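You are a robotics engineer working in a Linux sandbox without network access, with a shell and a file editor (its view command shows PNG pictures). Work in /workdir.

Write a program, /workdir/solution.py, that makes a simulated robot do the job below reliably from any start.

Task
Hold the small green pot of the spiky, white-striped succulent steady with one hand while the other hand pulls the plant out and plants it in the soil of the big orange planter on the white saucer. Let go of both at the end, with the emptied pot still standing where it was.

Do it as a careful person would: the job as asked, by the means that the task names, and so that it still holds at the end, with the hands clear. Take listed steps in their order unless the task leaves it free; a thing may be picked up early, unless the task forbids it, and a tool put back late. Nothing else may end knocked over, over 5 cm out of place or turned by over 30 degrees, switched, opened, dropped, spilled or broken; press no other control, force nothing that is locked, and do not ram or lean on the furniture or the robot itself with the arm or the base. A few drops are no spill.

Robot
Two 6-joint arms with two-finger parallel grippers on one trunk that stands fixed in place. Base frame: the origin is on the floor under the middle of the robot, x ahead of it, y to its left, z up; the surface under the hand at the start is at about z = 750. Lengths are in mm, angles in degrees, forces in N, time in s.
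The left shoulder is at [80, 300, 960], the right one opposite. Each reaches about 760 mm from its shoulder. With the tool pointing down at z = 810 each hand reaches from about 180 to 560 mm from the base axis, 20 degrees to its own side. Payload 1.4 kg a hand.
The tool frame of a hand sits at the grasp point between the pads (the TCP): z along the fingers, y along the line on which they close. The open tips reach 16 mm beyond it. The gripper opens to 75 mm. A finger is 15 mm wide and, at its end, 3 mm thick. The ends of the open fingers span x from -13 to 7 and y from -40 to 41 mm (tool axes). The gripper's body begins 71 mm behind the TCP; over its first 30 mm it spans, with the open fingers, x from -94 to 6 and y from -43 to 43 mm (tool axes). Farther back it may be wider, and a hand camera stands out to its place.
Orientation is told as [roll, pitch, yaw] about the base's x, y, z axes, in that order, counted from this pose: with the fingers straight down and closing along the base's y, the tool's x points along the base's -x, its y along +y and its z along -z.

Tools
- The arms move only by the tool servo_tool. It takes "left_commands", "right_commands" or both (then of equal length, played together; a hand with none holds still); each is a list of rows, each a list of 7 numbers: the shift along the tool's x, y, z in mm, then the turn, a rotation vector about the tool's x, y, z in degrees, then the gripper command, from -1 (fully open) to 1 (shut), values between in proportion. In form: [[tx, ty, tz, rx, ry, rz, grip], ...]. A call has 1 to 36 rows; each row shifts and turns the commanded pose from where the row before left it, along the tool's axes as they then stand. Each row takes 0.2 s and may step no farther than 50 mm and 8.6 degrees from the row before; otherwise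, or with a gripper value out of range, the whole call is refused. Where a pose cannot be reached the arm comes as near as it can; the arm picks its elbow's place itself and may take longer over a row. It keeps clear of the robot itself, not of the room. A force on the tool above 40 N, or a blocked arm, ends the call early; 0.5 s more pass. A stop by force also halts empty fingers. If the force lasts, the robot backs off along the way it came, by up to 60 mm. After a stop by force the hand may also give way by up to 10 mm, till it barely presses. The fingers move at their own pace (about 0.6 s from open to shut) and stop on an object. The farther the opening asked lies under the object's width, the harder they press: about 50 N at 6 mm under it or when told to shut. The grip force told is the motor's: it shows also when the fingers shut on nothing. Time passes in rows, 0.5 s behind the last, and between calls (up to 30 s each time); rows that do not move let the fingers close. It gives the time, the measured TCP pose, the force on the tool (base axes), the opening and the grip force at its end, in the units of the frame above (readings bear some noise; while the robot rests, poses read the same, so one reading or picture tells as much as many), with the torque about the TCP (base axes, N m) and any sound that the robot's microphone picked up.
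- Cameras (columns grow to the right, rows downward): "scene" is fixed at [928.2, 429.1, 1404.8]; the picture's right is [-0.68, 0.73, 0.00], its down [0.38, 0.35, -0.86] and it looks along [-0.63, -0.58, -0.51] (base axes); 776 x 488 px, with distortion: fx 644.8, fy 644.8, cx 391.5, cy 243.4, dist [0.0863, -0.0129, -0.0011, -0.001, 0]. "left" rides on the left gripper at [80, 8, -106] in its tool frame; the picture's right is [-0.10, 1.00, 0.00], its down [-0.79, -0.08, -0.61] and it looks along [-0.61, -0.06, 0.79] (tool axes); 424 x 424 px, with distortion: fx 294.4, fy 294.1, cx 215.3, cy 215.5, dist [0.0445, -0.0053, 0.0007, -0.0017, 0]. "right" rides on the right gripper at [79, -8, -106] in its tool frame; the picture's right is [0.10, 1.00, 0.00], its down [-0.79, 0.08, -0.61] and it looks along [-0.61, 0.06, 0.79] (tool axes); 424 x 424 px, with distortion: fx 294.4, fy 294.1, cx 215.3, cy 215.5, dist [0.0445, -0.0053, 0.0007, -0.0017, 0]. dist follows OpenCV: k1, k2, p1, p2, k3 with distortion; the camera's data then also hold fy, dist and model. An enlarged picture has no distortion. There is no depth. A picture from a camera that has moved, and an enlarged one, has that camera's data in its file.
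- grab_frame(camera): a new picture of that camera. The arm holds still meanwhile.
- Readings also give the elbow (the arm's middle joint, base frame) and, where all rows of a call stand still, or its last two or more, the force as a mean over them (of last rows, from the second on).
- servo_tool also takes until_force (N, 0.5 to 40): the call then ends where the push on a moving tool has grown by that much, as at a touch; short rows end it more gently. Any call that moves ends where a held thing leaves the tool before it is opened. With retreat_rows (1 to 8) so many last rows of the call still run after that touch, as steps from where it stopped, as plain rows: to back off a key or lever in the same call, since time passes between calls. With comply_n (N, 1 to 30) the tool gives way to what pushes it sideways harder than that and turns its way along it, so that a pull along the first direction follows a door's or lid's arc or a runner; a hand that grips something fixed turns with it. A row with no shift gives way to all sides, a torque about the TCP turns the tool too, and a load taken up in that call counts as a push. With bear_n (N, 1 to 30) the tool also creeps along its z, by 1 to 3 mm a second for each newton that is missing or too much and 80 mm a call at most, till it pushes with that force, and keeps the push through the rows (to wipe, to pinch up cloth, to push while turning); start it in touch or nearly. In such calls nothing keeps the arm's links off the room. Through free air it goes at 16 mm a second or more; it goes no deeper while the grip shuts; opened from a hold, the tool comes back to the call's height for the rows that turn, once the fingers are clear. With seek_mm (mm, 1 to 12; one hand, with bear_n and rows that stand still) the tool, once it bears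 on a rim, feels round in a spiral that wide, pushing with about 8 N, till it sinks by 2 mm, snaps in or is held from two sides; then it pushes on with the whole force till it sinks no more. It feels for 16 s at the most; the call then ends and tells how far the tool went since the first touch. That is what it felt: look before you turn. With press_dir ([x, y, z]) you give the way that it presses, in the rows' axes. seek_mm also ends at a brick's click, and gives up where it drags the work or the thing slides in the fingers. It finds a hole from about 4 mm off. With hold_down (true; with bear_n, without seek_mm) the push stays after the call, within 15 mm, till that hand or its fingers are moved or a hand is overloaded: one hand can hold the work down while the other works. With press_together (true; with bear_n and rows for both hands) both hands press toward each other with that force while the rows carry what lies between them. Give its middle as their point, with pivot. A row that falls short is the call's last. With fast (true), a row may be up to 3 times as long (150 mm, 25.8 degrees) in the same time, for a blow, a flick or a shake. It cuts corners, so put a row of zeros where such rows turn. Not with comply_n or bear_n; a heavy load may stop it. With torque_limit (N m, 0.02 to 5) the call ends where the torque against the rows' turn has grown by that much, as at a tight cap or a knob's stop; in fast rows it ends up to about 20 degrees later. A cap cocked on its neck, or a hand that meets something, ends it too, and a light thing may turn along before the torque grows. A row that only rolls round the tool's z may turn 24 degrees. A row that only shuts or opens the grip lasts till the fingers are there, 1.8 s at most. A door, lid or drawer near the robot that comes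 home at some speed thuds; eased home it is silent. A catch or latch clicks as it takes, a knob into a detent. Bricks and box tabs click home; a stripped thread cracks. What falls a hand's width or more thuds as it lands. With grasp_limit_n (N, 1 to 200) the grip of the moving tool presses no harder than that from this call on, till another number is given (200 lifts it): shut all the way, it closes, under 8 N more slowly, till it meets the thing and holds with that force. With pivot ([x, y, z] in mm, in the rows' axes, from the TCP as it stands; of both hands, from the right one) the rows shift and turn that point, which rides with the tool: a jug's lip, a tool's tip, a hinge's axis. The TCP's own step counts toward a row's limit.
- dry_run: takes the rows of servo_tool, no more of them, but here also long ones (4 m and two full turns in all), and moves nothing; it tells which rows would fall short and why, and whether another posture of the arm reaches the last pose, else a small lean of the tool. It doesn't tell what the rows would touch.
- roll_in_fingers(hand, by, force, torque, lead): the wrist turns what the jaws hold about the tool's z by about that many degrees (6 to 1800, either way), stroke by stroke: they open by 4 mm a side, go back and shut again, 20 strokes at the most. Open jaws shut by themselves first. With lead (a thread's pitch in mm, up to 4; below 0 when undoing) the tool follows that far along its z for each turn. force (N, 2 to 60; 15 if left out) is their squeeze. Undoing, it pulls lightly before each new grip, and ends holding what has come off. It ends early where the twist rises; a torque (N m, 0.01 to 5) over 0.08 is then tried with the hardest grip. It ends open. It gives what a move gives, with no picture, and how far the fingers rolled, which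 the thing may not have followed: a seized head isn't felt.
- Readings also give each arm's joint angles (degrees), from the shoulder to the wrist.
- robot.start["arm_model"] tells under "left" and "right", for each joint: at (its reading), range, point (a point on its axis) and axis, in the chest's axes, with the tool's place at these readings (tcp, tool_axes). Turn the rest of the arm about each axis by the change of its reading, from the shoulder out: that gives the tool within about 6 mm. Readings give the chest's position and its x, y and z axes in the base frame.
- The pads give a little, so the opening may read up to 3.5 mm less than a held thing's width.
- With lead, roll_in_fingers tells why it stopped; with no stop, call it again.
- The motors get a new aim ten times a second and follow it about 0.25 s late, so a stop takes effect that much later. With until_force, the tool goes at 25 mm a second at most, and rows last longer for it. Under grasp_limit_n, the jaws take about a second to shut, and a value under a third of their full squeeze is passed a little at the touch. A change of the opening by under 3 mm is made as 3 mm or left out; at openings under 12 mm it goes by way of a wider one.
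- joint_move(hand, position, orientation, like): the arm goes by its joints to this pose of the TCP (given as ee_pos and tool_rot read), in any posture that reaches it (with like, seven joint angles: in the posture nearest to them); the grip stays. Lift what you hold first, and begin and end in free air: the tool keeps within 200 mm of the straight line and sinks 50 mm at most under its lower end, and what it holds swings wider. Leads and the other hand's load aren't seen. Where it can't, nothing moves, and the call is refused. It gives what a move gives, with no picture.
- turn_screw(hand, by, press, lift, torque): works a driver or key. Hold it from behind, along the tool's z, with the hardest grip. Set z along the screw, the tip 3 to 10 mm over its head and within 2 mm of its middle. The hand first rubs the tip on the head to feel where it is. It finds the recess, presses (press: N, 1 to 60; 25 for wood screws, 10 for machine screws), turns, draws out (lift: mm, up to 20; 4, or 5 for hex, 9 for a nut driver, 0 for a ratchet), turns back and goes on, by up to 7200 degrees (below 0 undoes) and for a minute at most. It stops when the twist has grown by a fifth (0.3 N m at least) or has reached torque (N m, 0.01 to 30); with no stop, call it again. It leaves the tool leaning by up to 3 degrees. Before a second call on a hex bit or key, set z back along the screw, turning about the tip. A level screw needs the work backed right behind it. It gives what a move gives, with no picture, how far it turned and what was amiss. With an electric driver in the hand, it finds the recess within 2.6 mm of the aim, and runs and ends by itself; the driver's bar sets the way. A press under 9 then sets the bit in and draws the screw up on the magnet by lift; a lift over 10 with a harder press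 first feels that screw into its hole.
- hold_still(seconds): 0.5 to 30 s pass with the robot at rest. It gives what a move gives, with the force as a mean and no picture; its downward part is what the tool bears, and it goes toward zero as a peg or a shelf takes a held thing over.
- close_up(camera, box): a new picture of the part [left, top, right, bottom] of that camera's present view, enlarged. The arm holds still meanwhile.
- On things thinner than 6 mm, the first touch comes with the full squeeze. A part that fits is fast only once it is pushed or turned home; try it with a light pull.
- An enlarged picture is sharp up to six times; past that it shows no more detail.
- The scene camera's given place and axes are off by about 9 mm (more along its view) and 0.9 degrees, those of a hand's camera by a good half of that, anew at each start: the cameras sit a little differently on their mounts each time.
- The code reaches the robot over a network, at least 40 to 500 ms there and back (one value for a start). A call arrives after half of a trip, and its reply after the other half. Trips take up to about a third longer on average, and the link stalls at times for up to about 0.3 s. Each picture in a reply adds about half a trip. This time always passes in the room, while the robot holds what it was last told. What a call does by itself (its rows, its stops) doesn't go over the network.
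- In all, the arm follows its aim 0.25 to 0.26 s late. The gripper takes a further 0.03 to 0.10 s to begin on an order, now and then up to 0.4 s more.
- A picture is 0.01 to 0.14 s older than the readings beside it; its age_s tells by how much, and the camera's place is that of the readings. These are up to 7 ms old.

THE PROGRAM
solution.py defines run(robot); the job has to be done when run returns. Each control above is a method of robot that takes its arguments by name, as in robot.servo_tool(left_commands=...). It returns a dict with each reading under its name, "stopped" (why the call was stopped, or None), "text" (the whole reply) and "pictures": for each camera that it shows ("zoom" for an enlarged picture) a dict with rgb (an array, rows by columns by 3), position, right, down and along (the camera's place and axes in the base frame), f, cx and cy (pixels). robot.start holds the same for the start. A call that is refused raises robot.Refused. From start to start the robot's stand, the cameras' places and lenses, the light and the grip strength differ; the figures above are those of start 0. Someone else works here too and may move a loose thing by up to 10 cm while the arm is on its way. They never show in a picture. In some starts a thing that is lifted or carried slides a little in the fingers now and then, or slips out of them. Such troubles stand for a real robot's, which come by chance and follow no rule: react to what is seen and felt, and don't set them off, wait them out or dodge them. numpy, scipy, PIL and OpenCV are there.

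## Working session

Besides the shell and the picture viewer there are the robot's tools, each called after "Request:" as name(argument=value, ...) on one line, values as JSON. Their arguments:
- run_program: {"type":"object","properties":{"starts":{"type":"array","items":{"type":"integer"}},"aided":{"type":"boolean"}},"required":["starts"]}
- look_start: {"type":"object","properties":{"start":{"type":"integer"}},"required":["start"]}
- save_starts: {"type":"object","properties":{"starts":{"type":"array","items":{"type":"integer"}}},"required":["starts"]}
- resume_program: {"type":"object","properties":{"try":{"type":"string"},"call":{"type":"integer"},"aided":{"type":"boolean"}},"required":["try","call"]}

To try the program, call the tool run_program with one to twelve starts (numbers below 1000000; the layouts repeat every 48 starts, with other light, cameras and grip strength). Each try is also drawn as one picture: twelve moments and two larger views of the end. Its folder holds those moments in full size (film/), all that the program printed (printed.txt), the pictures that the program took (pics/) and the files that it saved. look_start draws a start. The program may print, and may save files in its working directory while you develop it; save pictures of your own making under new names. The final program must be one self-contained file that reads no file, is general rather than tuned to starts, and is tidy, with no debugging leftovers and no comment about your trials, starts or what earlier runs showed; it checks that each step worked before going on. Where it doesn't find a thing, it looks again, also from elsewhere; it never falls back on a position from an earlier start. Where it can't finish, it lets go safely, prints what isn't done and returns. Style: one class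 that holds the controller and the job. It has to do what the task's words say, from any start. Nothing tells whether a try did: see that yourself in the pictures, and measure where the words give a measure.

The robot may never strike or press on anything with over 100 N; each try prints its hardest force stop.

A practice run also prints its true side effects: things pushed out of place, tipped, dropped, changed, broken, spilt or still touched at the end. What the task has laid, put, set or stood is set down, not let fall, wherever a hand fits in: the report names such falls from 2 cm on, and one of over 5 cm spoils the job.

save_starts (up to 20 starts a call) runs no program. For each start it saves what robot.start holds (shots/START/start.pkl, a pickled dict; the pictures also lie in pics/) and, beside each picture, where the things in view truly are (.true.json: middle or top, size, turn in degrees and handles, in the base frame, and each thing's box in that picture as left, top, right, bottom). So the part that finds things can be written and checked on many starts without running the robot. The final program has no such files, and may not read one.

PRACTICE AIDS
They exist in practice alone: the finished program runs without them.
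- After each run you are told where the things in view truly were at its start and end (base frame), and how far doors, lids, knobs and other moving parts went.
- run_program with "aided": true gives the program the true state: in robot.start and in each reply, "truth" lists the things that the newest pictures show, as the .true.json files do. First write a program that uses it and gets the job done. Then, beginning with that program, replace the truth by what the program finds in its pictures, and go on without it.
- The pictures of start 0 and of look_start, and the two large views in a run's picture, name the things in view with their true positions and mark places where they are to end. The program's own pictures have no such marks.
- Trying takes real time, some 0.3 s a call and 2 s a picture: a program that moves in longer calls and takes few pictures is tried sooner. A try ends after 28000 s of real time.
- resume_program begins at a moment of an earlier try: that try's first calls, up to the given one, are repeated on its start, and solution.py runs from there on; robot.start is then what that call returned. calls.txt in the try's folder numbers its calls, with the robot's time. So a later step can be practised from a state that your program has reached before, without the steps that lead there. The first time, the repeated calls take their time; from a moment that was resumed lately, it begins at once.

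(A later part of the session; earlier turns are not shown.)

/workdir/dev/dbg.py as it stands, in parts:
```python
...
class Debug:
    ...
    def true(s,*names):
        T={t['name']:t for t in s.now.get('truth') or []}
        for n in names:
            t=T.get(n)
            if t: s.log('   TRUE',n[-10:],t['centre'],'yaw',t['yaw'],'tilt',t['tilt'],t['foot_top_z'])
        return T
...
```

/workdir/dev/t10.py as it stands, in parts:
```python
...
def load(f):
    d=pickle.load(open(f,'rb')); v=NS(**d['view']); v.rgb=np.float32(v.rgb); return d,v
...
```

```bash
cd /workdir; ls; ls dev; wc -l dev/job.py; cat dev/job.py | sed -n 1,420p
```

```text
dev
pics
runs
shots
solution.py
start0
__pycache__
a.png
cam.py
core.py
dbg.py
exp1.py
exp2.py
exp3.py
exp4.py
exp5.py
exp6.py
exp7.py
exp8.py
exp9.py
g2.py
geo.py
jerr.py
job.py
job_v1.py
kin.py
lg.sh
lib.py
m0.png
mont.py
ms.py
potfit.py
sheet.py
t1.py
t10.py
t11.py
t12.py
t13.py
t2.py
t3.py
t4.py
t5.py
t6.py
t7.py
t8.py
t9.py
tab.py
tmp
wrap.py
663 dev/job.py
"""Repots the striped succulent: the left hand steadies its pot, the right one plants it in the orange planter.

Lengths are in mm and angles in degrees. The arms' readings are off by more than the job allows, so each hand
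measures what it is about to touch with its own camera, in the posture in which it will touch it.
"""
from types import SimpleNamespace

import cv2
import numpy as np
from scipy.ndimage import map_coordinates
from scipy.optimize import least_squares
from scipy.signal import find_peaks
from scipy.spatial import ConvexHull
from scipy.spatial.transform import Rotation

UP = np.array([0.0, 0.0, 1.0])
FLAT = np.array([1.0, 1.0, 0.0])
FINGERS_DOWN = np.diag([-1.0, 1.0, -1.0])
HANDS = ("left", "right")
OPEN = 75.0
TABLE_Z = 750.0
TRAVEL_Z = 1050.0

# The hand on the pot lies camera-up, which keeps its fingers and body under the other hand.
HOLD_PITCH, HOLD_HEIGHT, HOLD_BACK, HOLD_FORCE = 44.0, 39.0, 20.0, 15.0
PRESS = 12.0
# The hand on the plant takes the rosette where it is widest. Heights count from the pot's foot.
GRIP_HEADING, GRIP_HEIGHT, GRIP_PAST, GRIP_FORCE = 40.0, 88.0, 5.0, 25.0
GRIP_PITCHES = (25, 22, 19, 16)
GRIP_PITCH = 25
ROOT_FOOT, PLANT_DEPTH = 3.0, 52.0
SOIL_UNDER_RIM = 35.0
TWIST = 15.0


class Trouble(Exception):
    pass


def turn(degrees):
    return Rotation.from_rotvec(degrees, degrees=True).as_matrix()


def turn_of(matrix):
    return Rotation.from_matrix(matrix).as_rotvec(degrees=True)


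def norm(v):
    return np.linalg.norm(v)


def unit(v):
    return v / norm(v)


def wrap(angle, period=360):
    return (angle + period / 2) % period - period / 2


def ahead(heading):
    return turn(heading * UP)[:, 0]


def heading_of(v):
    return np.degrees(np.arctan2(v[1], v[0]))


def at_height(point, z):
    return np.array([point[0], point[1], z])


def aim(heading, pitch):
    """Tool axes that point along a heading, pitched below the horizontal, with the camera underneath."""
    return turn(heading * UP) @ turn([0, pitch - 90, 0]) @ FINGERS_DOWN


LEFT_READY = np.array([430.0, 300.0, 930.0]), aim(80, 100)


def lean_of(axes):
    """The shortest turn from the vertical to the z of these axes."""
    pivot = np.cross(UP, axes[:, 2])
    return turn(pivot / max(norm(pivot), 1e-9) * np.degrees(np.arctan2(norm(pivot), axes[2, 2])))


def arm_of(start, hand):
    model, chest = start["arm_model"][hand], np.array(start["chest position"])
    used = [i for i, axis in enumerate(model["axis"]) if np.any(axis)]
    rest, limits, points, pivots = (np.array(model[key])[used] for key in ("at", "range", "point", "axis"))
    return SimpleNamespace(rest=rest, limits=limits, points=points + chest, pivots=pivots,
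                           tcp=np.array(model["tcp"]) + chest, tool=np.array(model["tool_axes"]).T)


def reaches(arm, at, axes, spare=4.0):
    """Whether the arm gets to a pose with some angle to spare in every joint and its elbow still bent."""
    def miss(angles):
        p, r = arm.tcp, arm.tool
        for point, matrix in zip(arm.points[::-1], turn(arm.pivots * (angles - arm.rest)[:, None])[::-1]):
            p, r = point + matrix @ (p - point), matrix @ r
        return np.r_[p - at, 3 * turn_of(r @ axes.T)]

    low, high = arm.limits[:, 0] + spare, arm.limits[:, 1] - spare
    low[2] = 15 + 4 * spare
    return norm(least_squares(miss, arm.rest, bounds=(low, high), max_nfev=40).fun) < 1


def view_of(picture, shift=0.0):
    f = picture["f"]
    axes = np.array([picture[key] for key in ("right", "down", "along")]).T
    return SimpleNamespace(
        rgb=cv2.GaussianBlur(picture["rgb"].astype(np.float32), (0, 0), 0.8),
        size=np.array(picture["rgb"].shape[1::-1]),
        eye=np.array(picture["position"], float) + shift,
        axes=Rotation.from_matrix(axes).as_matrix(),
        lens=np.array([[f, 0, picture["cx"]], [0, picture.get("fy", f), picture["cy"]], [0, 0, 1]]),
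        dist=np.array(picture.get("dist", np.zeros(5)), float))


def project(view, points):
    q = (points - view.eye) @ view.axes
    depth = np.maximum(q[..., 2], 1.0)
    x, y = q[..., 0] / depth, q[..., 1] / depth
    k1, k2, p1, p2, k3 = view.dist
    r2 = np.minimum(x * x + y * y, 4.0)
    gain = 1 + r2 * (k1 + r2 * (k2 + r2 * k3))
    bent = np.stack([x * gain + 2 * p1 * x * y + p2 * (r2 + 2 * x * x),
                     y * gain + 2 * p2 * x * y + p1 * (r2 + 2 * y * y)], -1)
    return bent * view.lens.diagonal()[:2] + view.lens[:2, 2]


def ray(view, uv):
    x, y = cv2.undistortPoints(np.array(uv, float).reshape(1, 1, 2), view.lens, view.dist).ravel()
    return unit(view.axes @ [x, y, 1])


def pixels_per_mm(view, point):
    return view.lens[0, 0] / max((point - view.eye) @ view.axes[:, 2], 30.0)


def shows(view, point):
    uv = project(view, point)
    return np.all((uv > 0) & (uv < view.size))


def box_round(view, point, half):
    k = min(half * pixels_per_mm(view, point), view.size.min() / 2)
    middle = np.clip(project(view, point), k, view.size - k)
    return [int(v) for v in (*(middle - k), *(middle + k))]


def sample(image, uv):
    if image.ndim == 3:
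        return np.stack([sample(image[..., c], uv) for c in range(image.shape[2])], -1)
    return map_coordinates(image, [uv[..., 1], uv[..., 0]], order=1, cval=np.nan)


def green(view):
    r, g, b = np.log(np.moveaxis(view.rgb, 2, 0) + 6)
    return np.clip((g - 0.58 * r - 0.42 * b - 0.03) / 0.17, 0, 1)


def orange(view):
    r, g, _ = np.moveaxis(view.rgb, 2, 0)
    return np.clip(((r - g) / (r + g + 12) - 0.2) / 0.15, 0, 1)


def ring(half, radius, z, n):
    """A square with rounded corners, which is a circle where the radius is half its width."""
    angle = np.radians(90 * (np.arange(4)[:, None] + (np.arange(n) + 0.5) / n)).ravel()
    corner = np.repeat([[1, 1], [-1, 1], [-1, -1], [1, -1]], n, axis=0) * (half - radius)
    return np.c_[corner + radius * np.c_[np.cos(angle), np.sin(angle)], np.full(4 * n, z)]


def vessel(top, foot, height, rounding, **traits):
    """The traits: a name, a colour, the z of the foot, the width of the lip, the share of the outline that must
    match, and the sine of the lowest angle from which the far rim shows behind what grows inside."""
    n = 4 if rounding < 1 else 9
    corners = np.vstack([ring(top, rounding * top, height, n), ring(foot, rounding * foot, 0, n)])
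    return SimpleNamespace(corners=corners, top=top, height=height, grain=height / 40,
                           yaws=(0, 30, -30) if rounding < 1 else (0,), **traits)


POT = vessel(25.3, 20.5, 58.0, 0.26, name="the small green pot", colour=green, z=TABLE_Z, lip=0.0, share=0.5,
             far_rim=0.3)
PLANTER = vessel(77.5, 48.0, 121.0, 1.0, name="the orange planter", colour=orange, z=TABLE_Z + 4, lip=3.0,
                 share=0.3, far_rim=0.0)


def outline(view, shape, foot, axes):
    """Points of the vessel where its colour ends in the picture, and the picture's outward directions there."""
    corners, n = shape.corners, len(shape.corners) // 2
    uv = project(view, foot + corners @ axes.T)
    eye = axes.T @ (view.eye - foot)
    hull = ConvexHull(uv, qhull_options="QJ").vertices
    edges = {frozenset(edge): (*edge, uv.mean(0), 0.0) for edge in zip(hull, np.roll(hull, -1))}
    for i in range(n):
        j, sight = (i + 1) % n, unit(eye - corners[i])
        facing = unit(np.cross(corners[j] - corners[i], corners[i] - corners[i + n])) @ sight
        if facing > 0.2:
            edges.setdefault(frozenset((i, j)), (i, j, uv[i + n], shape.lip))
        elif sight[2] < shape.far_rim:
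            edges.pop(frozenset((i, j)), None)
    points, normals = [], []
    for a, b, inside, inset in edges.values():
        normal = unit((uv[b] - uv[a])[::-1] * [1, -1])
        count = max(1, round(norm(corners[b] - corners[a]) / shape.grain))
        along = corners[a] + np.outer((np.arange(count) + 0.5) / count, corners[b] - corners[a])
        points.append(along * (1 - FLAT * inset / shape.top))
        normals.append(np.tile(normal * np.sign(normal @ (uv[a] - inside)), (count, 1)))
    return np.vstack(points), np.vstack(normals)


def search(view, colour, shape, foot, axes, reach, depth=0.0):
    """Slides the outline over the picture round a guess, set back by depth. Gives the best contrast and its foot."""
    half = axes[:, 2] * shape.height / 2
    sight = foot + half - view.eye
    middle = view.eye + sight + unit(sight) * depth
    k, centre = pixels_per_mm(view, middle), project(view, middle)
    points, normals = outline(view, shape, middle - half, axes)
    uv = project(view, middle - half + points @ axes.T) - centre
    r, slide = int(np.abs(uv).max() + 3 * shape.grain * k) + 2, int(reach * k)
    if r > 2 * view.size.max():
        return 0.0, foot
    stencil = np.zeros((2 * r + 1, 2 * r + 1), np.float32)
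    for out in (-2.1, -1.4, -0.7, 0.7, 1.4, 2.1):
        at = np.round(uv + out * shape.grain * k * normals + r).astype(int)
        np.add.at(stencil, (at[:, 1], at[:, 0]), -np.sign(out) / (3 * len(uv)))
    patch = cv2.getRectSubPix(colour, (2 * (r + slide) + 1,) * 2, tuple(map(float, centre)))
    _, score, _, corner = cv2.minMaxLoc(cv2.matchTemplate(patch, stencil, cv2.TM_CCORR))
    return score, view.eye + ray(view, centre + corner - slide) * (norm(sight) + depth) - half


def guesses(view, shape, foot, axes, reach):
    """Where the outline sits best in the picture at each of five distances, best first."""
    colour = shape.colour(view)
    found = [search(view, colour, shape, foot, axes, reach, depth) for depth in np.linspace(-0.7, 0.7, 5) * reach]
    return [foot for _, foot in sorted(found, key=lambda f: -f[0])]


def fit(view, shape, foot, axes, give, slack=100.0):
    """Draws the outline onto the picture's edges. Gives the share of it that matches, and the pose.

    give tells by how many degrees the vessel may be expected to turn about x, y and z, slack how far to shift.
    """
    colour, first_foot, first_axes = shape.colour(view), foot, axes
    for span in (3.5, 3, 2, 1.5, 1, 1):
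        points, normals = outline(view, shape, foot, axes)
        uv = project(view, foot + points @ axes.T)
        k = pixels_per_mm(view, foot + UP * shape.height / 2) * shape.grain
        wide = max(3, round(1.5 * k))
        steps = np.arange(-int(2 * span * k) - wide - 1, int(2 * span * k) + wide + 2) / 2
        track = uv[:, None] + steps[:, None] * normals[:, None]
        tint, rgb = sample(colour, track), np.nan_to_num(sample(view.rgb, track))
        total = np.cumsum(np.pad(np.nan_to_num(tint), ((0, 0), (1, 0))), 1)
        i = np.arange(wide, len(steps) - wide)
        drop = (total[:, i] - total[:, i - wide] - total[:, i + wide + 1] + total[:, i + 1]) / wide
        sharp = np.linalg.norm(rgb[:, i + 2] - rgb[:, i - 2], axis=2)
        j = (drop * np.sqrt(sharp) * (1 - 0.3 * (steps[i] / (span * k)) ** 2)).argmax(1)
        strength = drop[np.arange(len(j)), j]
        visible = np.isfinite(tint).all(1)
        good = visible & (strength > 0.15) & (j > 0) & (j < len(i) - 1)
        if good.sum() < 20:
            return 0.0, foot, axes
        edge = uv + steps[i][j][:, None] * normals

        def moved(x):
            turned = turn(x[3:]) @ axes
            return foot + x[:3] + (axes - turned)[:, 2] * shape.height / 2, turned

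        def misses(at, turned):
            return ((project(view, at + points @ turned.T) - edge) * normals).sum(1) / k

        def cost(x):
            at, turned = moved(x)
            e = misses(at, turned)[good] / (0.25 * span)
            return np.r_[np.sign(e) * np.sqrt(np.log1p(e * e) * strength[good]),
                         turn_of(turned @ first_axes.T) / give, (at - first_foot) / slack]

        foot, axes = moved(least_squares(cost, np.zeros(6), method="lm", max_nfev=100).x)
    matched = good & (np.abs(misses(foot, axes)) < max(0.45, 0.8 / k))
    return matched.sum() / max(visible.sum(), 0.6 * len(visible)), foot, axes


def on_table(view, shape, foot):
    """The place on the table where the vessel is seen in the same direction."""
    sight = foot + UP * shape.height / 2 - view.eye
    return foot + sight * (shape.z - foot[2]) / sight[2]


def scan(view, shape):
    """The likeliest places of the vessel on the table, best first."""
    colour, found = shape.colour(view), []
    for x in range(350, 751, 100):
        for y in range(-400, 401, 100):
            tile = np.array([x, y, shape.z])
            if shows(view, tile + UP * shape.height / 2):
                for yaw in shape.yaws:
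                    score, foot = search(view, colour, shape, tile, turn(yaw * UP), 60)
                    found.append((score, on_table(view, shape, foot), yaw))
    places = []
    for score, foot, yaw in sorted(found, key=lambda f: -f[0]):
        if all(norm(np.cross(unit(foot - view.eye), other - foot)) > shape.top for other, _ in places):
            places.append((foot, yaw))
    return places[:4]


class Repotter:
    def __init__(self, robot):
        self.robot = robot
        self.now = dict(robot.start)
        self.arm = {hand: arm_of(robot.start, hand) for hand in HANDS}
        self.command = {hand: self.pose(hand) for hand in HANDS}
        self.opening = {hand: OPEN for hand in HANDS}
        self.mount = {hand: np.zeros(3) for hand in HANDS}
        self.lean = {hand: np.eye(3) for hand in HANDS}
        self.pot = self.bed = self.held = None

    # Moving

    def pose(self, hand):
        tilt = Rotation.from_euler("xyz", self.now[hand + "_tool_rot"], degrees=True).as_matrix()
        return np.array(self.now[hand + "_ee_pos"]), tilt @ FINGERS_DOWN

    def width(self, hand):
        return self.now[hand + "_gripper_width"]

    def bearing(self, hand, point):
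        return heading_of(point - self.arm[hand].points[0])

    def play(self, hand, steps, **options):
        rows = [[*map(float, step), float(1 - 2 * self.opening[hand] / OPEN)] for step in steps]
        for i in range(0, len(rows), 36):
            self.now.update(self.robot.servo_tool(**{hand + "_commands": rows[i:i + 36]}, **options))
            if self.now["stopped"]:
                self.command[hand] = self.pose(hand)
                raise Trouble(f"the {hand} hand {self.now['stopped']}")

    def follow(self, hand, poses, pace=25.0):
        """Leads the commanded pose through these poses on straight lines."""
        at, axes = self.command[hand]
        steps = []
        for goal, goal_axes in poses:
            if not reaches(self.arm[hand], goal, goal_axes, spare=0.5):
                raise Trouble(f"the {hand} hand can't reach {np.round(goal)}")
            swing = turn_of(axes.T @ goal_axes)
            count = int(max(norm(goal - at) / pace, norm(swing) / 6)) + 1
            for _ in range(count):
                steps.append(np.r_[axes.T @ (goal - at), swing] / count)
                axes = axes @ turn(swing / count)
            at = goal
        self.command[hand] = (at, axes)
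        self.play(hand, steps)

    def miss(self, hand, at):
        """What the hand lacks of a place. A little along the arm is let pass: it costs the elbow a wide swing."""
        miss, outward = at - self.pose(hand)[0], ahead(self.bearing(hand, at))
        return miss - outward * np.clip(miss @ outward, -2, 2)

    def corrected(self, hand, at, axes):
        """The command that makes up for most of what the soft arm still misses of a pose."""
        swing = turn(0.6 * turn_of(axes @ self.pose(hand)[1].T))
        return self.command[hand][0] + 0.75 * self.miss(hand, at), swing @ self.command[hand][1]

    def go(self, hand, at, upright_axes, within=3.0, pace=20.0):
        """Brings the hand to a pose in free air and corrects it till the readings agree."""
        axes = self.lean[hand] @ upright_axes
        self.follow(hand, [(at, axes)], pace)
        for _ in range(8):
            if norm(self.miss(hand, at)) < within and norm(turn_of(axes @ self.pose(hand)[1].T)) < 1 + within / 4:
                return
            better = self.corrected(hand, at, axes)
            if norm(better[0] - at) > 25:
                break
            self.follow(hand, [better], 10)
        if norm(self.miss(hand, at)) > within + 7:
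            raise Trouble(f"the {hand} hand is held back")

    def jaws(self, hand, opening, force=200):
        self.opening[hand] = opening
        self.play(hand, [np.zeros(6)], grasp_limit_n=force)
        return self.width(hand)

    def choose(self, hand, options, poses_of):
        """The first of the options whose poses are all within reach."""
        for option in options:
            if all(reaches(self.arm[hand], at, self.lean[hand] @ axes) for at, axes in poses_of(option)):
                return option
        raise Trouble(f"the {hand} hand has no posture for the work")

    # Looking

    def look(self, camera, box=None):
        if box is None:
            picture = self.robot.grab_frame(camera=camera)["pictures"][camera]
        else:
            picture = self.robot.close_up(camera=camera, box=box)["pictures"]["zoom"]
        return view_of(picture, self.pose(camera)[1] @ self.mount[camera] if camera in HANDS else 0.0)

    def find_fingers(self, hand):
        """Learns how the camera sits on the hand from where it sees the fingertips at two openings."""
        views, tips = [], []
        at, axes = self.pose(hand)
        for opening in (26, OPEN):
            half = self.jaws(hand, opening) / 2 + 1
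            views.append(self.look(hand, [85, 70, 345, 330]))
            tips += [[6, -half, 16], [6, half, 16]]
        tips = at + np.array(sorted(tips, key=lambda tip: tip[1])) @ axes.T
        change = np.log(views[0].rgb + 10) - np.log(views[1].rgb + 10)
        change -= np.median(change, axis=(0, 1))
        change = np.linalg.norm(change, axis=2) + 2 * np.abs(change[..., 0] - change[..., 2])
        mask = cv2.morphologyEx(np.uint8(change > 0.2), cv2.MORPH_OPEN, np.ones((3, 3)))
        _, labels, stats, _ = cv2.connectedComponentsWithStats(mask)
        mask = (labels > 0) & (stats[labels, cv2.CC_STAT_AREA] > 1500)
        skyline = np.where(mask.any(0), mask.argmax(0), len(mask))
        seen = []
        for u in find_peaks(-skyline, prominence=25, distance=40)[0]:
            near = np.arange(max(u - 12, 0), min(u + 13, len(skyline)))
            seen.append([np.average(near, weights=np.maximum(skyline[u] + 4 - skyline[near], 0)), skyline[u]])
        if len(seen) != 4:
            return False
```

```bash
cd /workdir; sed -n 420,670p dev/job.py; cat dev/wrap.py; cat dev/exp9.py; cat dev/lg.sh dev/ms.py
```

```text
            return False
        best = least_squares(lambda shift: (project(views[1], tips - axes @ shift) - seen).ravel(), np.zeros(3))
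        if np.abs(best.fun).max() > 3 or norm(best.x) > 20:
            return False
        self.mount[hand] = best.x
        return True

    def spot(self, camera, shape):
        """Looks for a vessel anywhere on the table. Gives its foot and yaw, or None."""
        wide = self.look(camera)
        for foot, yaw in scan(wide, shape):
            if shows(wide, foot + UP * shape.height / 2):
                view = self.look(camera, box_round(wide, foot + UP * shape.height / 2, 1.6 * shape.top + 30))
                foot = guesses(view, shape, foot, turn(yaw * UP), 40)[0]
                share, foot, axes = fit(view, shape, foot, turn(yaw * UP), np.array([1, 1, 15]))
                if share > shape.share and abs(foot[2] - shape.z) < 60:
                    return on_table(view, shape, foot), wrap(heading_of(axes[:, 0]), 90)
        return None

    def locate(self, shape, hand):
        """Finds a vessel with the scene camera, else from several places with this hand's camera too."""
        found, side = self.spot("scene", shape), 1 if hand == "left" else -1
        for y, heading in ((300, 0), (200, -20), (300, -35), (400, 20)):
            if found:
                return found
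            self.rise(hand)
            self.follow(hand, [(np.array([420, side * y, TRAVEL_Z]), aim(side * heading, 65))])
            found = self.spot("scene", shape) or self.spot(hand, shape)
        if not found:
            raise Trouble(f"{shape.name} wasn't found")
        return found

    def measure(self, hand, shape, foot, yaw, reach, give, slack=100.0, share=None):
        """Measures a vessel near a guess, in the terms of this hand's readings. Gives its foot and yaw.

        The vessel stands upright, so its seeming lean is the hand's own, which is kept for later moves.
        """
        tcp, lean = self.pose(hand)[0], self.lean[hand]
        foot, axes = tcp + lean @ (foot - tcp), lean @ turn(yaw * UP)
        view = self.look(hand)
        feet = guesses(view, shape, foot, axes, reach)[:3] if reach else []
        if shape is POT:
            view = self.look(hand, box_round(view, feet[0] + UP * shape.height / 2, 2.4 * shape.top))
        matched, foot, axes = max((fit(view, shape, f, axes, np.array([give, give, 10]), slack)
                                   for f in feet + [foot]), key=lambda result: result[0])
        lean = lean_of(axes)
        foot = tcp + lean.T @ (foot - tcp)
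        if matched < (share or shape.share) or norm(turn_of(lean)) > 14 or abs(foot[2] - shape.z) > 45:
            raise Trouble(f"the {hand} hand doesn't see {shape.name}")
        self.lean[hand] = lean
        return foot, heading_of(lean.T @ axes[:, 0])

    def seen(self, view, points):
        """Where points, given in the terms of the right hand's readings, lie in its camera's view."""
        tcp = self.pose("right")[0]
        return project(view, tcp + (points - tcp) @ self.lean["right"].T)

    # The job

    def rise(self, hand):
        at = self.command[hand][0]
        if at[2] < 1000:
            self.follow(hand, [(at_height(at, 1000), aim(self.bearing(hand, at), 65))])

    def survey_planter(self):
        """Measures the planter from above and from the side, and chooses a free place in its soil."""
        foot, _ = self.locate(PLANTER, "right")
        heading = self.bearing("right", foot) + 20
        over = at_height(foot - 90 * ahead(heading), 1000)
        pitch = self.choose("right", range(70, 44, -5), lambda p: [(over, aim(heading, p))])
        self.rise("right")
        self.go("right", over, aim(heading, pitch), 8)
        foot, _ = self.measure("right", PLANTER, foot, 0, 50, 3)
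        leaves = np.mgrid[-84:85:4, -84:85:4, 10:41:10].reshape(3, -1).T
        leaves = self.choose_bed(foot, leaves[np.hypot(leaves[:, 0], leaves[:, 1]) < 85])

        heading = self.bed.heading
        beside = foot - 80 * ahead(heading) + UP * (PLANTER.height + 78)
        self.follow("right", [(beside + 40 * UP, self.lean["right"] @ aim(heading, GRIP_PITCH))])
        self.go("right", beside, aim(heading, GRIP_PITCH), 5)
        foot, _ = self.measure("right", PLANTER, foot, 0, 25, 3)
        self.choose_bed(foot, leaves)
        self.follow("right", [(at_height(beside - 40 * ahead(heading), TRAVEL_Z), aim(heading, 40))])

    def choose_bed(self, foot, leaves):
        """Keeps those points over the planter that look green, and plans the planting away from them."""
        view = self.look("right")
        leaves = leaves[sample(green(view), self.seen(view, foot + UP * PLANTER.height + leaves)) > 0.6]
        bearing = self.bearing("right", foot)
        taken = heading_of(leaves.mean(0)) if len(leaves) > 60 else bearing
        offset = -14 * ahead(taken) * (len(leaves) > 60)
        headings = sorted(np.arange(-60, 61, 5) + bearing,
                          key=lambda h: abs(h - bearing) / 100 + max(abs(wrap(h - taken)) - 75, 0))
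        heading = self.choose("right", headings, lambda h: [
            (at_height(foot + offset, z), aim(h + twist, GRIP_PITCH))
            for z, twist in ((TRAVEL_Z, 0), (870, TWIST), (870, -TWIST))])
        self.bed = SimpleNamespace(foot=foot, offset=offset, heading=heading, lean=self.lean["right"])
        return leaves

    def hold_pot(self):
        foot, yaw = self.pot.foot, self.pot.yaw

        def pose(heading, back, up):
            return (foot + (HOLD_HEIGHT + up) * UP - (HOLD_BACK + back) * ahead(heading),
                    aim(heading + 180, 180 - HOLD_PITCH))

        self.follow("left", [LEFT_READY])
        for back, up, reach, give, within in ((95, 95, 60, 3, 8), (70, 35, 20, 3, 5), (50, 10, 12, 2, 3),
                                              (0, 0, 0, 0, 1.5)):
            headings = sorted(np.arange(-120, -59, 2), key=lambda h: abs(wrap(h - yaw, 90)) + abs(h + 90) / 10)
            self.pot.heading = self.choose("left", headings, lambda h: [pose(h, back, up), pose(h, 0, 0)])
            self.go("left", *pose(self.pot.heading, back, up), within, 20 if reach else 10)
            if reach:
                foot, yaw = self.measure("left", POT, foot, yaw, reach, give)
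        if not 40 < self.jaws("left", 0, HOLD_FORCE) < 56:
            raise Trouble("the left hand didn't get hold of the pot")
        self.pot.foot, self.pot.yaw = at_height(foot, POT.z), self.pot.heading + 90
        at, axes = self.command["left"]
        self.follow("left", [(at - PRESS * UP, axes)], 4)

    def release_pot(self):
        self.follow("left", [self.pose("left")], 4)
        self.jaws("left", OPEN)
        at, axes = self.command["left"]
        back = -unit(axes[:, 2] * FLAT)
        self.follow("left", [(at + 45 * back + 30 * UP, axes), LEFT_READY], 12)

    def grip_plant(self):
        foot, yaw, heading = self.pot.foot, self.pot.yaw, GRIP_HEADING

        def pose(back, up, pitch):
            return foot + (GRIP_HEIGHT + up) * UP + (GRIP_PAST - back) * ahead(heading), aim(heading, pitch)

        self.follow("right", [(at_height(pose(150, 0, 0)[0], TRAVEL_Z), aim(heading, 35))])
        self.go("right", *pose(100, 55, 40), 8)
        foot, yaw = self.measure("right", POT, foot, yaw, 45, 3)
        pitch = self.choose("right", GRIP_PITCHES, lambda pitch: [pose(0, 90, pitch)])
        for back, reach, give in ((70, 20, 3), (35, 8, 1)):
            self.go("right", *pose(back, -3, pitch))
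            foot, yaw = self.measure("right", POT, foot, yaw, reach, give)
        self.go("right", *pose(0, 0, pitch), within=2, pace=8)
        if not 44 < self.jaws("right", 0, GRIP_FORCE) < 68:
            raise Trouble("the right hand didn't get hold of the plant")
        offset = self.pose("right")[0] - foot
        self.held = SimpleNamespace(pitch=pitch, height=offset[2], past=offset @ ahead(heading))

    def pull_out(self):
        start, axes = self.pose("right")
        for _ in range(12):
            risen = self.pose("right")[0][2] - start[2]
            if risen > POT.height + 4:
                return
            goal = start + min(risen + 20, POT.height + 14) * UP
            self.follow("right", [self.corrected("right", goal, axes)], 4)
        raise Trouble("the plant doesn't come out")

    def carry(self):
        at, axes = self.command["right"]
        back = -ahead(GRIP_HEADING)
        self.follow("right", [(at + 50 * back + 45 * UP, axes), (at_height(at + 90 * back, TRAVEL_Z), axes)], 12)

    def check_planter(self):
        """Measures the planter once more, looking past the plant in the hand."""
        bed = self.bed
        self.lean["right"] = bed.lean
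        beside = bed.foot + 90 * ahead(bed.heading + 160) + UP * (PLANTER.height + 110)
        axes = self.choose("right", [aim(bed.heading + aside, 37) for aside in (12, 6, 0, -6)],
                           lambda axes: [(beside, axes)])
        self.follow("right", [(at_height(beside, TRAVEL_Z), bed.lean @ aim(bed.heading, self.held.pitch))], 12)
        self.go("right", beside, axes, 5, 12)
        foot, _ = self.measure("right", PLANTER, bed.foot, 0, 25, 0.3, 10, 0.2)
        self.lean["right"] = bed.lean
        if norm(foot - bed.foot) > 15:
            bed.foot = foot

    def plant(self):
        bed, held, foot = self.bed, self.held, self.bed.foot
        upright = aim(bed.heading, held.pitch)

        def place(depth):
            """Where the hand is when the root ball reaches so far into the soil."""
            return (foot + bed.offset + held.past * ahead(bed.heading)
                    + (PLANTER.height - SOIL_UNDER_RIM - depth + held.height - ROOT_FOOT) * UP)

        self.go("right", place(-SOIL_UNDER_RIM - 25), upright, 4, 10)
        self.go("right", place(-8), upright, 3, 10)
        rounds = 0
        for _ in range(16):
            z = self.pose("right")[0][2]
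            if z > place(25)[2]:
                foot, _ = self.measure("right", PLANTER, bed.foot, 0, 0, 0.2, 3, 0.15)
            missing = z - place(PLANT_DEPTH)[2]
            rounds += missing < 3
            if rounds > 2:
                return
            at, axes = self.corrected("right", at_height(place(0), z), bed.lean @ upright)
            high, low = at[2], max(at[2] - np.clip(missing, 0, 12), z - 25)
            self.follow("right", [(at_height(at, height), turn(twist * UP) @ axes) for height, twist in zip(
                np.linspace(high, low, 5)[[1, 2, 3, 4, 4]], (TWIST, -TWIST, TWIST, -TWIST, 0))])
        raise Trouble("the root ball doesn't go all the way into the soil")

    def release_plant(self):
        self.follow("right", [self.pose("right")], 5)
        self.jaws("right", OPEN)
        at, axes = self.pose("right")
        self.go("right", at + 25 * UP, self.lean["right"].T @ axes, 3, 5)
        self.follow("right", [(at + 90 * UP - 30 * ahead(self.bed.heading), axes),
                              (at_height(at - 90 * ahead(self.bed.heading), TRAVEL_Z), axes)], 15)

    def find_pot(self):
        foot, yaw = self.locate(POT, "left")
        self.pot = SimpleNamespace(foot=foot, yaw=yaw)

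    def persist(self, step, *remedies):
        """Does a step. Where it fails, applies the remedies and tries again, twice at most."""
        for _ in range(2):
            try:
                return step()
            except Trouble as trouble:
                print(f"Trying again: {trouble}.")
            for remedy in remedies:
                remedy()
        return step()

    def run(self):
        try:
            for hand in HANDS:
                self.find_fingers(hand)
            self.find_pot()
            self.persist(self.survey_planter)
            self.persist(self.hold_pot, self.release_pot, self.find_pot)
            self.grip_plant()
            self.pull_out()
            self.carry()
            self.check_planter()
            self.plant()
            self.release_plant()
            self.release_pot()
        except Trouble as trouble:
            print("Not done:", trouble)


def run(robot):
    Repotter(robot).run()
"""dev wrapper: logs the job's steps"""
import pickle, numpy as np, cv2, importlib, traceback, time
import job
np.set_printoptions(precision=1,suppress=True,linewidth=250)
POTN,PLN,PTN,JN,SN='zebra haworthia nursery pot','zebra haworthia','terracotta-coloured planter','jade crassula','white saucer'
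S={'n':0,'calls':0,'time':0,'truth':{}}
def fmt(x):
    if isinstance(x,(float,np.floating)): return f'{x:.2f}'
    if isinstance(x,tuple): return '('+' '.join(fmt(y) for y in x)+')'
    if isinstance(x,np.ndarray) and x.shape==(3,3): return 'R'+str(job.turn_of(x))
    if hasattr(x,'corners'): return x.name.split()[-1]
    if hasattr(x,'lens'): return 'view'
    return str(x)
def log(*a):
    with open('log.txt','a') as f: print(f"[{S['time']:.0f} #{S['calls']}]",*map(fmt,a),file=f)
def truth():
    out=[]
    for n,k in ((POTN,'pot'),(PLN,'plant'),(JN,'jade'),(PTN,'planter')):
        t=S['truth'].get(n)
        if t: out.append(f"{k} {[int(c) for c in t['centre']]} y{t['yaw']:.0f} t{t['tilt']} z{t['foot_top_z'][0]:.0f}")
    return ' | '.join(out)
class Robot:
    def __init__(s,r): s.r=r; s.start=r.start; s.Refused=r.Refused
    def __getattr__(s,k):
        f=getattr(s.r,k)
        def g(**kw):
            S['calls']+=1; r=f(**kw); S['time']=r.get('time',S['time'])
            if r.get('truth'): S['truth'].update({t['name']:t for t in r['truth']})
            if r.get('stopped'): log('STOPPED',r['text'])
            elif k=='servo_tool':
                extra=[l for l in r['text'].splitlines() if l.split(':')[0].strip() not in r and l.strip()]
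                if extra: log('TEXT',extra)
            return r
        return g
_fit=job.fit
def fit(view,shape,foot,axes,give,*a):
    r=_fit(view,shape,foot,axes,give,*a); S['n']+=1
    pickle.dump(dict(view={k:(np.float16(v) if k=='rgb' else v) for k,v in vars(view).items()},shape=shape.name,foot=foot,axes=axes,give=give,out=r,truth=dict(S['truth']),now=S.get('now')),open(f"f{S['n']:02d}.pkl",'wb'))
    im=np.uint8(view.rgb[:,:,::-1]).copy()
    p,_=job.outline(view,shape,r[1],r[2])
    for u in job.project(view,r[1]+p@r[2].T): cv2.circle(im,tuple(np.round(np.clip(u,-1e4,1e4)).astype(int)),1,(0,255,255),-1)
    cv2.putText(im,f'{r[0]:.2f}',(5,40),0,.7,(255,255,255),2); cv2.imwrite(f"m{S['n']:02d}.png",im)
    log('    fit',S['n'],shape,r[0],r[1],r[2]); return r
job.fit=fit
def logged(name,show_truth=False,after=None):
    f=getattr(job.Repotter,name)
    def g(s,*a,**k):
        S['now']={k:v for k,v in s.now.items() if k not in('pictures','text','arm_model','truth')}
        try: r=f(s,*a,**k)
        except Exception as e:
            log(name,'RAISED',repr(e),truth()); raise
        if show_truth is True and name!='rim_height': pickle.dump((S['calls'],{k:v for k,v in vars(s).items() if k not in('robot','now')}),open(f'state_{name}.pkl','wb'))
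        log(name,*[x for x in a if isinstance(x,str) or hasattr(x,'corners')],'->',r,*(after(s,*a) if after else ()),truth() if show_truth else ''); return r
    setattr(job.Repotter,name,g)
have=lambda n:hasattr(job.Repotter,n)
logged('find_fingers',after=lambda s,h:(s.mount[h],))
logged('spot'); logged('measure',after=lambda s,h,*a:('lean',s.lean[h]))
logged('jaws')
for n in ('hold_pot','grip_plant','pull_out','carry','check_planter','plant','release_plant','release_pot'): logged(n,True,lambda s,*a:(s.width('left'),s.width('right'),*(vars(s.held).values() if s.held else ())))
logged('survey_planter',True,lambda s:(s.bed.foot,s.bed.offset,s.bed.heading))
def run(robot):
    S['truth']={t['name']:t for t in robot.start.get('truth') or []}; log('start',truth())
    job.run(Robot(robot)); log('end',truth())
_play=job.Repotter.play
def play(s,hand,steps,**o):
    try: return _play(s,hand,steps,**o)
    finally:
        p,r=s.pose(hand); c,cr=s.command[hand]
        with open('moves.txt','a') as f: print(f"[{S['time']:.0f} #{S['calls']}]",hand[0],len(steps),'p',p,'c-p',c-p,'rot',job.turn_of(cr@r.T),'F',np.array(s.now[hand+'_force']),'q',np.array(s.now[hand+'_joint angles']),'w',s.width(hand),'|',truth(),file=f)
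job.Repotter.play=play

def restore(robot,folder,name):
    n,st=pickle.load(open(f'/workdir/runs/{folder}/state_{name}.pkl','rb'))
    s=job.Repotter.__new__(job.Repotter); s.__dict__.update(st); s.robot=Robot(robot); s.now=dict(robot.start); S['calls']=n
    S['truth']={t['name']:t for t in robot.start.get('truth') or []}
    return s
import wrap as W,job,numpy as np
from job import *
def run(robot):
    s=W.restore(robot,'020_start10','pull_out')
    at,axes=s.pose('right'); back=-ahead(40); up=aim(40,25)
    try:
        p=at+np.array([-45,-55,0.])
        s.follow('right',[(p+15*UP,axes)],8)
        s.go('right',p-62*UP,aim(40,25),2,8)
        s.follow('right',[(s.command['right'][0]-8*UP,s.command['right'][1])],4)
        s.jaws('right',OPEN)
        s.go('right',p-(69+25)*UP,aim(40,25),2,8)
        s.jaws('right',0,25); s.look('right')
        at,axes=s.command['right']
        for k in range(1,11):
            s.follow('right',[(at+k*20*UP,axes)],7)
        s.look('right')
    except Trouble as t: print(t)
#!/bin/bash
for d in "$@"; do echo "== $d"; grep -v -e '  fit ' -e 'jaws' -e 'find_fingers.*True' /workdir/runs/$d/log.txt | sed -E 's/ -> None//; s/, / /g; s/  +/ /g; s/\[ /[/g; s/ 0\. \]/]/' | awk '!/ (start|end|release_plant) /{sub(/ \| jade.*/,"")} {print}' | cut -c1-230; done
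import sys,glob,cv2,numpy as np
fs=[f for a in sys.argv[2:] for f in sorted(glob.glob('/workdir/runs/'+a))]; cols=int(sys.argv[1]); W=min(1600//cols,530)
out=[]
for f in fs:
    im=cv2.imread(f); k=W/max(im.shape[:2]); im=cv2.resize(im,None,fx=k,fy=k,interpolation=cv2.INTER_AREA if k<1 else cv2.INTER_CUBIC)
    c=np.zeros((W,W,3),np.uint8); c[:im.shape[0],:im.shape[1]]=im[:W,:W]; cv2.putText(c,f[14:-4].replace('start','s').replace('pics/',''),(4,14),0,.45,(0,255,255),1); out.append(c)
while len(out)%cols: out.append(0*out[0])
cv2.imwrite('/workdir/dev/a.png',np.vstack([np.hstack(out[i:i+cols]) for i in range(0,len(out),cols)]))
```

```bash
cd /workdir; ls runs; for d in runs/02[1-6]*; do echo $d; ls $d/pics | tr '\n' ' '; echo; done; python3 - <<'E'
import pickle,numpy as np
s=pickle.load(open('shots/0/start.pkl','rb'))
m=s['arm_model']['right']
for k in m: print(k,m[k])
import json
for t in json.load(open('start0/pics/000_scene.true.json')) if __import__('os').path.exists('start0/pics/000_scene.true.json') else []: print(t)
E
ls shots/0 shots/0/pics; cat shots/0/pics/*scene.true.json | head -c 3500
```

```text
002_start1
005_start0
006_start0
006_start7
007_start0
007_start1
007_start2
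007_start3
007_start4
007_start5
007_start7
007_start9
008_start5
009_start39
010_start11
011_start11
012_start11
013_start11
014_start11
015_start11
016_start0
016_start1
016_start2
016_start3
017_start0
017_start1
018_start1
018_start3
018_start6
018_start8
019_start1
020_start1
020_start10
020_start12
021_start10
022_start10
023_start10
024_start10
025_start10
026_start10
runs/021_start10

runs/022_start10
073_right.json 073_right.png 075_right.json 075_right.png 078_right.json 078_right.png 080_right.json 080_right.png 082_right.json 082_right.png 
runs/023_start10
073_left.json 073_left.png 079_right.json 079_right.png 
runs/024_start10

runs/025_start10

runs/026_start10
083_right.json 083_right.png 097_right.json 097_right.png 
at [0.24, 26.79, 0.0, 93.26, 59.8, 90.31, -0.27]
range [[-148.0, 173.0], [-88.0, 118.0], [0.0, 0.0], [2.0, 175.0], [-88.0, 88.0], [2.0, 178.0], [-118.0, 118.0]]
point [[60.0, -300.0, -40.9], [80.0, -299.9, 0.0], [80.0, -299.9, 0.0], [199.0, -299.4, 235.7], [441.1, -298.4, 165.0], [480.8, -298.2, 91.1], [441.4, -298.6, 55.7]]
axis [[0.0, 0.0, 1.0], [-0.0042, 1.0, 0.0], [0.0, 0.0, 0.0], [-0.0042, 1.0, 0.0], [-0.0042, 1.0, 0.0], [-1.0, -0.0042, -0.0027], [0.0027, -0.0054, -1.0]]
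slides [False, False, False, False, False, False, False]
tcp [397.8, -299.7, -75.5]
tool_axes [[-1.0, -0.009, -0.0027], [-0.009, 0.9999, -0.0054], [0.0027, -0.0054, -1.0]]
shots/0:
pics
start.pkl

shots/0/pics:
000_left.json
000_left.png
000_left.true.json
000_right.json
000_right.png
000_right.true.json
000_scene.json
000_scene.png
000_scene.true.json
{"time_s": 0.0, "things": [{"name": "zebra haworthia nursery pot", "centre": [510.0, 50.0, 779.0], "size": [51.0, 51.0, 58.0], "yaw": -90.0, "tilt": 0, "foot_top_z": [750.0, 808.0], "box": [374, 403, 428, 465]}, {"name": "zebra haworthia", "centre": [510.0, 48.0, 806.0], "size": [63.0, 61.0, 106.0], "yaw": -90.0, "tilt": 0, "foot_top_z": [753.0, 859.0], "box": [378, 371, 431, 437]}, {"name": "terracotta-coloured planter", "centre": [515.0, -199.0, 815.0], "size": [155.0, 155.0, 121.0], "yaw": -90.0, "tilt": 0, "foot_top_z": [754.0, 875.0], "box": [207, 261, 322, 382]}, {"name": "jade crassula", "centre": [472.0, -151.0, 841.0], "size": [82.0, 85.0, 167.0], "yaw": -90.0, "tilt": 0, "foot_top_z": [757.0, 925.0], "box": [286, 257, 339, 318]}, {"name": "white saucer", "centre": [510.0, -200.0, 761.0], "size": [179.0, 176.0, 22.0], "yaw": -90.0, "tilt": 0, "foot_top_z": [750.0, 772.0], "box": [213, 317, 336, 392]}, {"name": "metal scoop", "centre": [695.0, 250.0, 771.0], "size": [219.0, 75.0, 41.0], "yaw": 82.0, "tilt": 0, "foot_top_z": [750.0, 791.0], "handles": [[703.0, 315.0, 775.0]]}, {"name": "dusty empty nursery pot", "centre": [734.0, -458.0, 773.0], "size": [51.0, 51.0, 58.0], "yaw": -82.0, "tilt": 85, "foot_top_z": [745.0, 801.0], "box": [10, 312, 75, 368]}, {"name": "watering jug", "centre": [735.0, 535.0, 822.0], "size": [173.0, 120.0, 145.0], "yaw": 110.0, "tilt": 0, "foot_top_z": [750.0, 895.0], "handles": [[708.0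, 611.0, 830.0]]}, {"name": "green echeveria", "centre": [805.0, -231.0, 801.0], "size": [72.0, 78.0, 96.0], "yaw": -89.0, "tilt": 0, "foot_top_z": [753.0, 849.0], "box": [13, 396, 83, 461]}, {"name": "green echeveria nursery pot", "centre": [809.0, -229.0, 779.0], "size": [51.0, 51.0, 58.0], "yaw": -89.0, "tilt": 0, "foot_top_z": [750.0, 808.0], "box": [19, 425, 88, 490]}]}ls: cannot access 'runs/021_start10/pics': No such file or directory
ls: cannot access 'runs/024_start10/pics': No such file or directory
ls: cannot access 'runs/025_start10/pics': No such file or directory
```

```bash
cd /workdir; ls runs/024_start10 runs/024_start10/film; python3 dev/ms.py 3 '022_start10/pics/*.png' '026_start10/pics/*.png' '023_start10/pics/079*.png' '024_start10/film/*1[12]*.png'
```

```text
runs/024_start10:
calls.txt
film
film.png
log.txt
moves.txt
printed.txt
solution.py

runs/024_start10/film:
00_82s.png
01_82s.png
02_87s.png
03_87s.png
04_87s.png
05_87s.png
06_92s.png
07_92s.png
08_92s.png
09_92s.png
10_92s.png
11_92s.png
```

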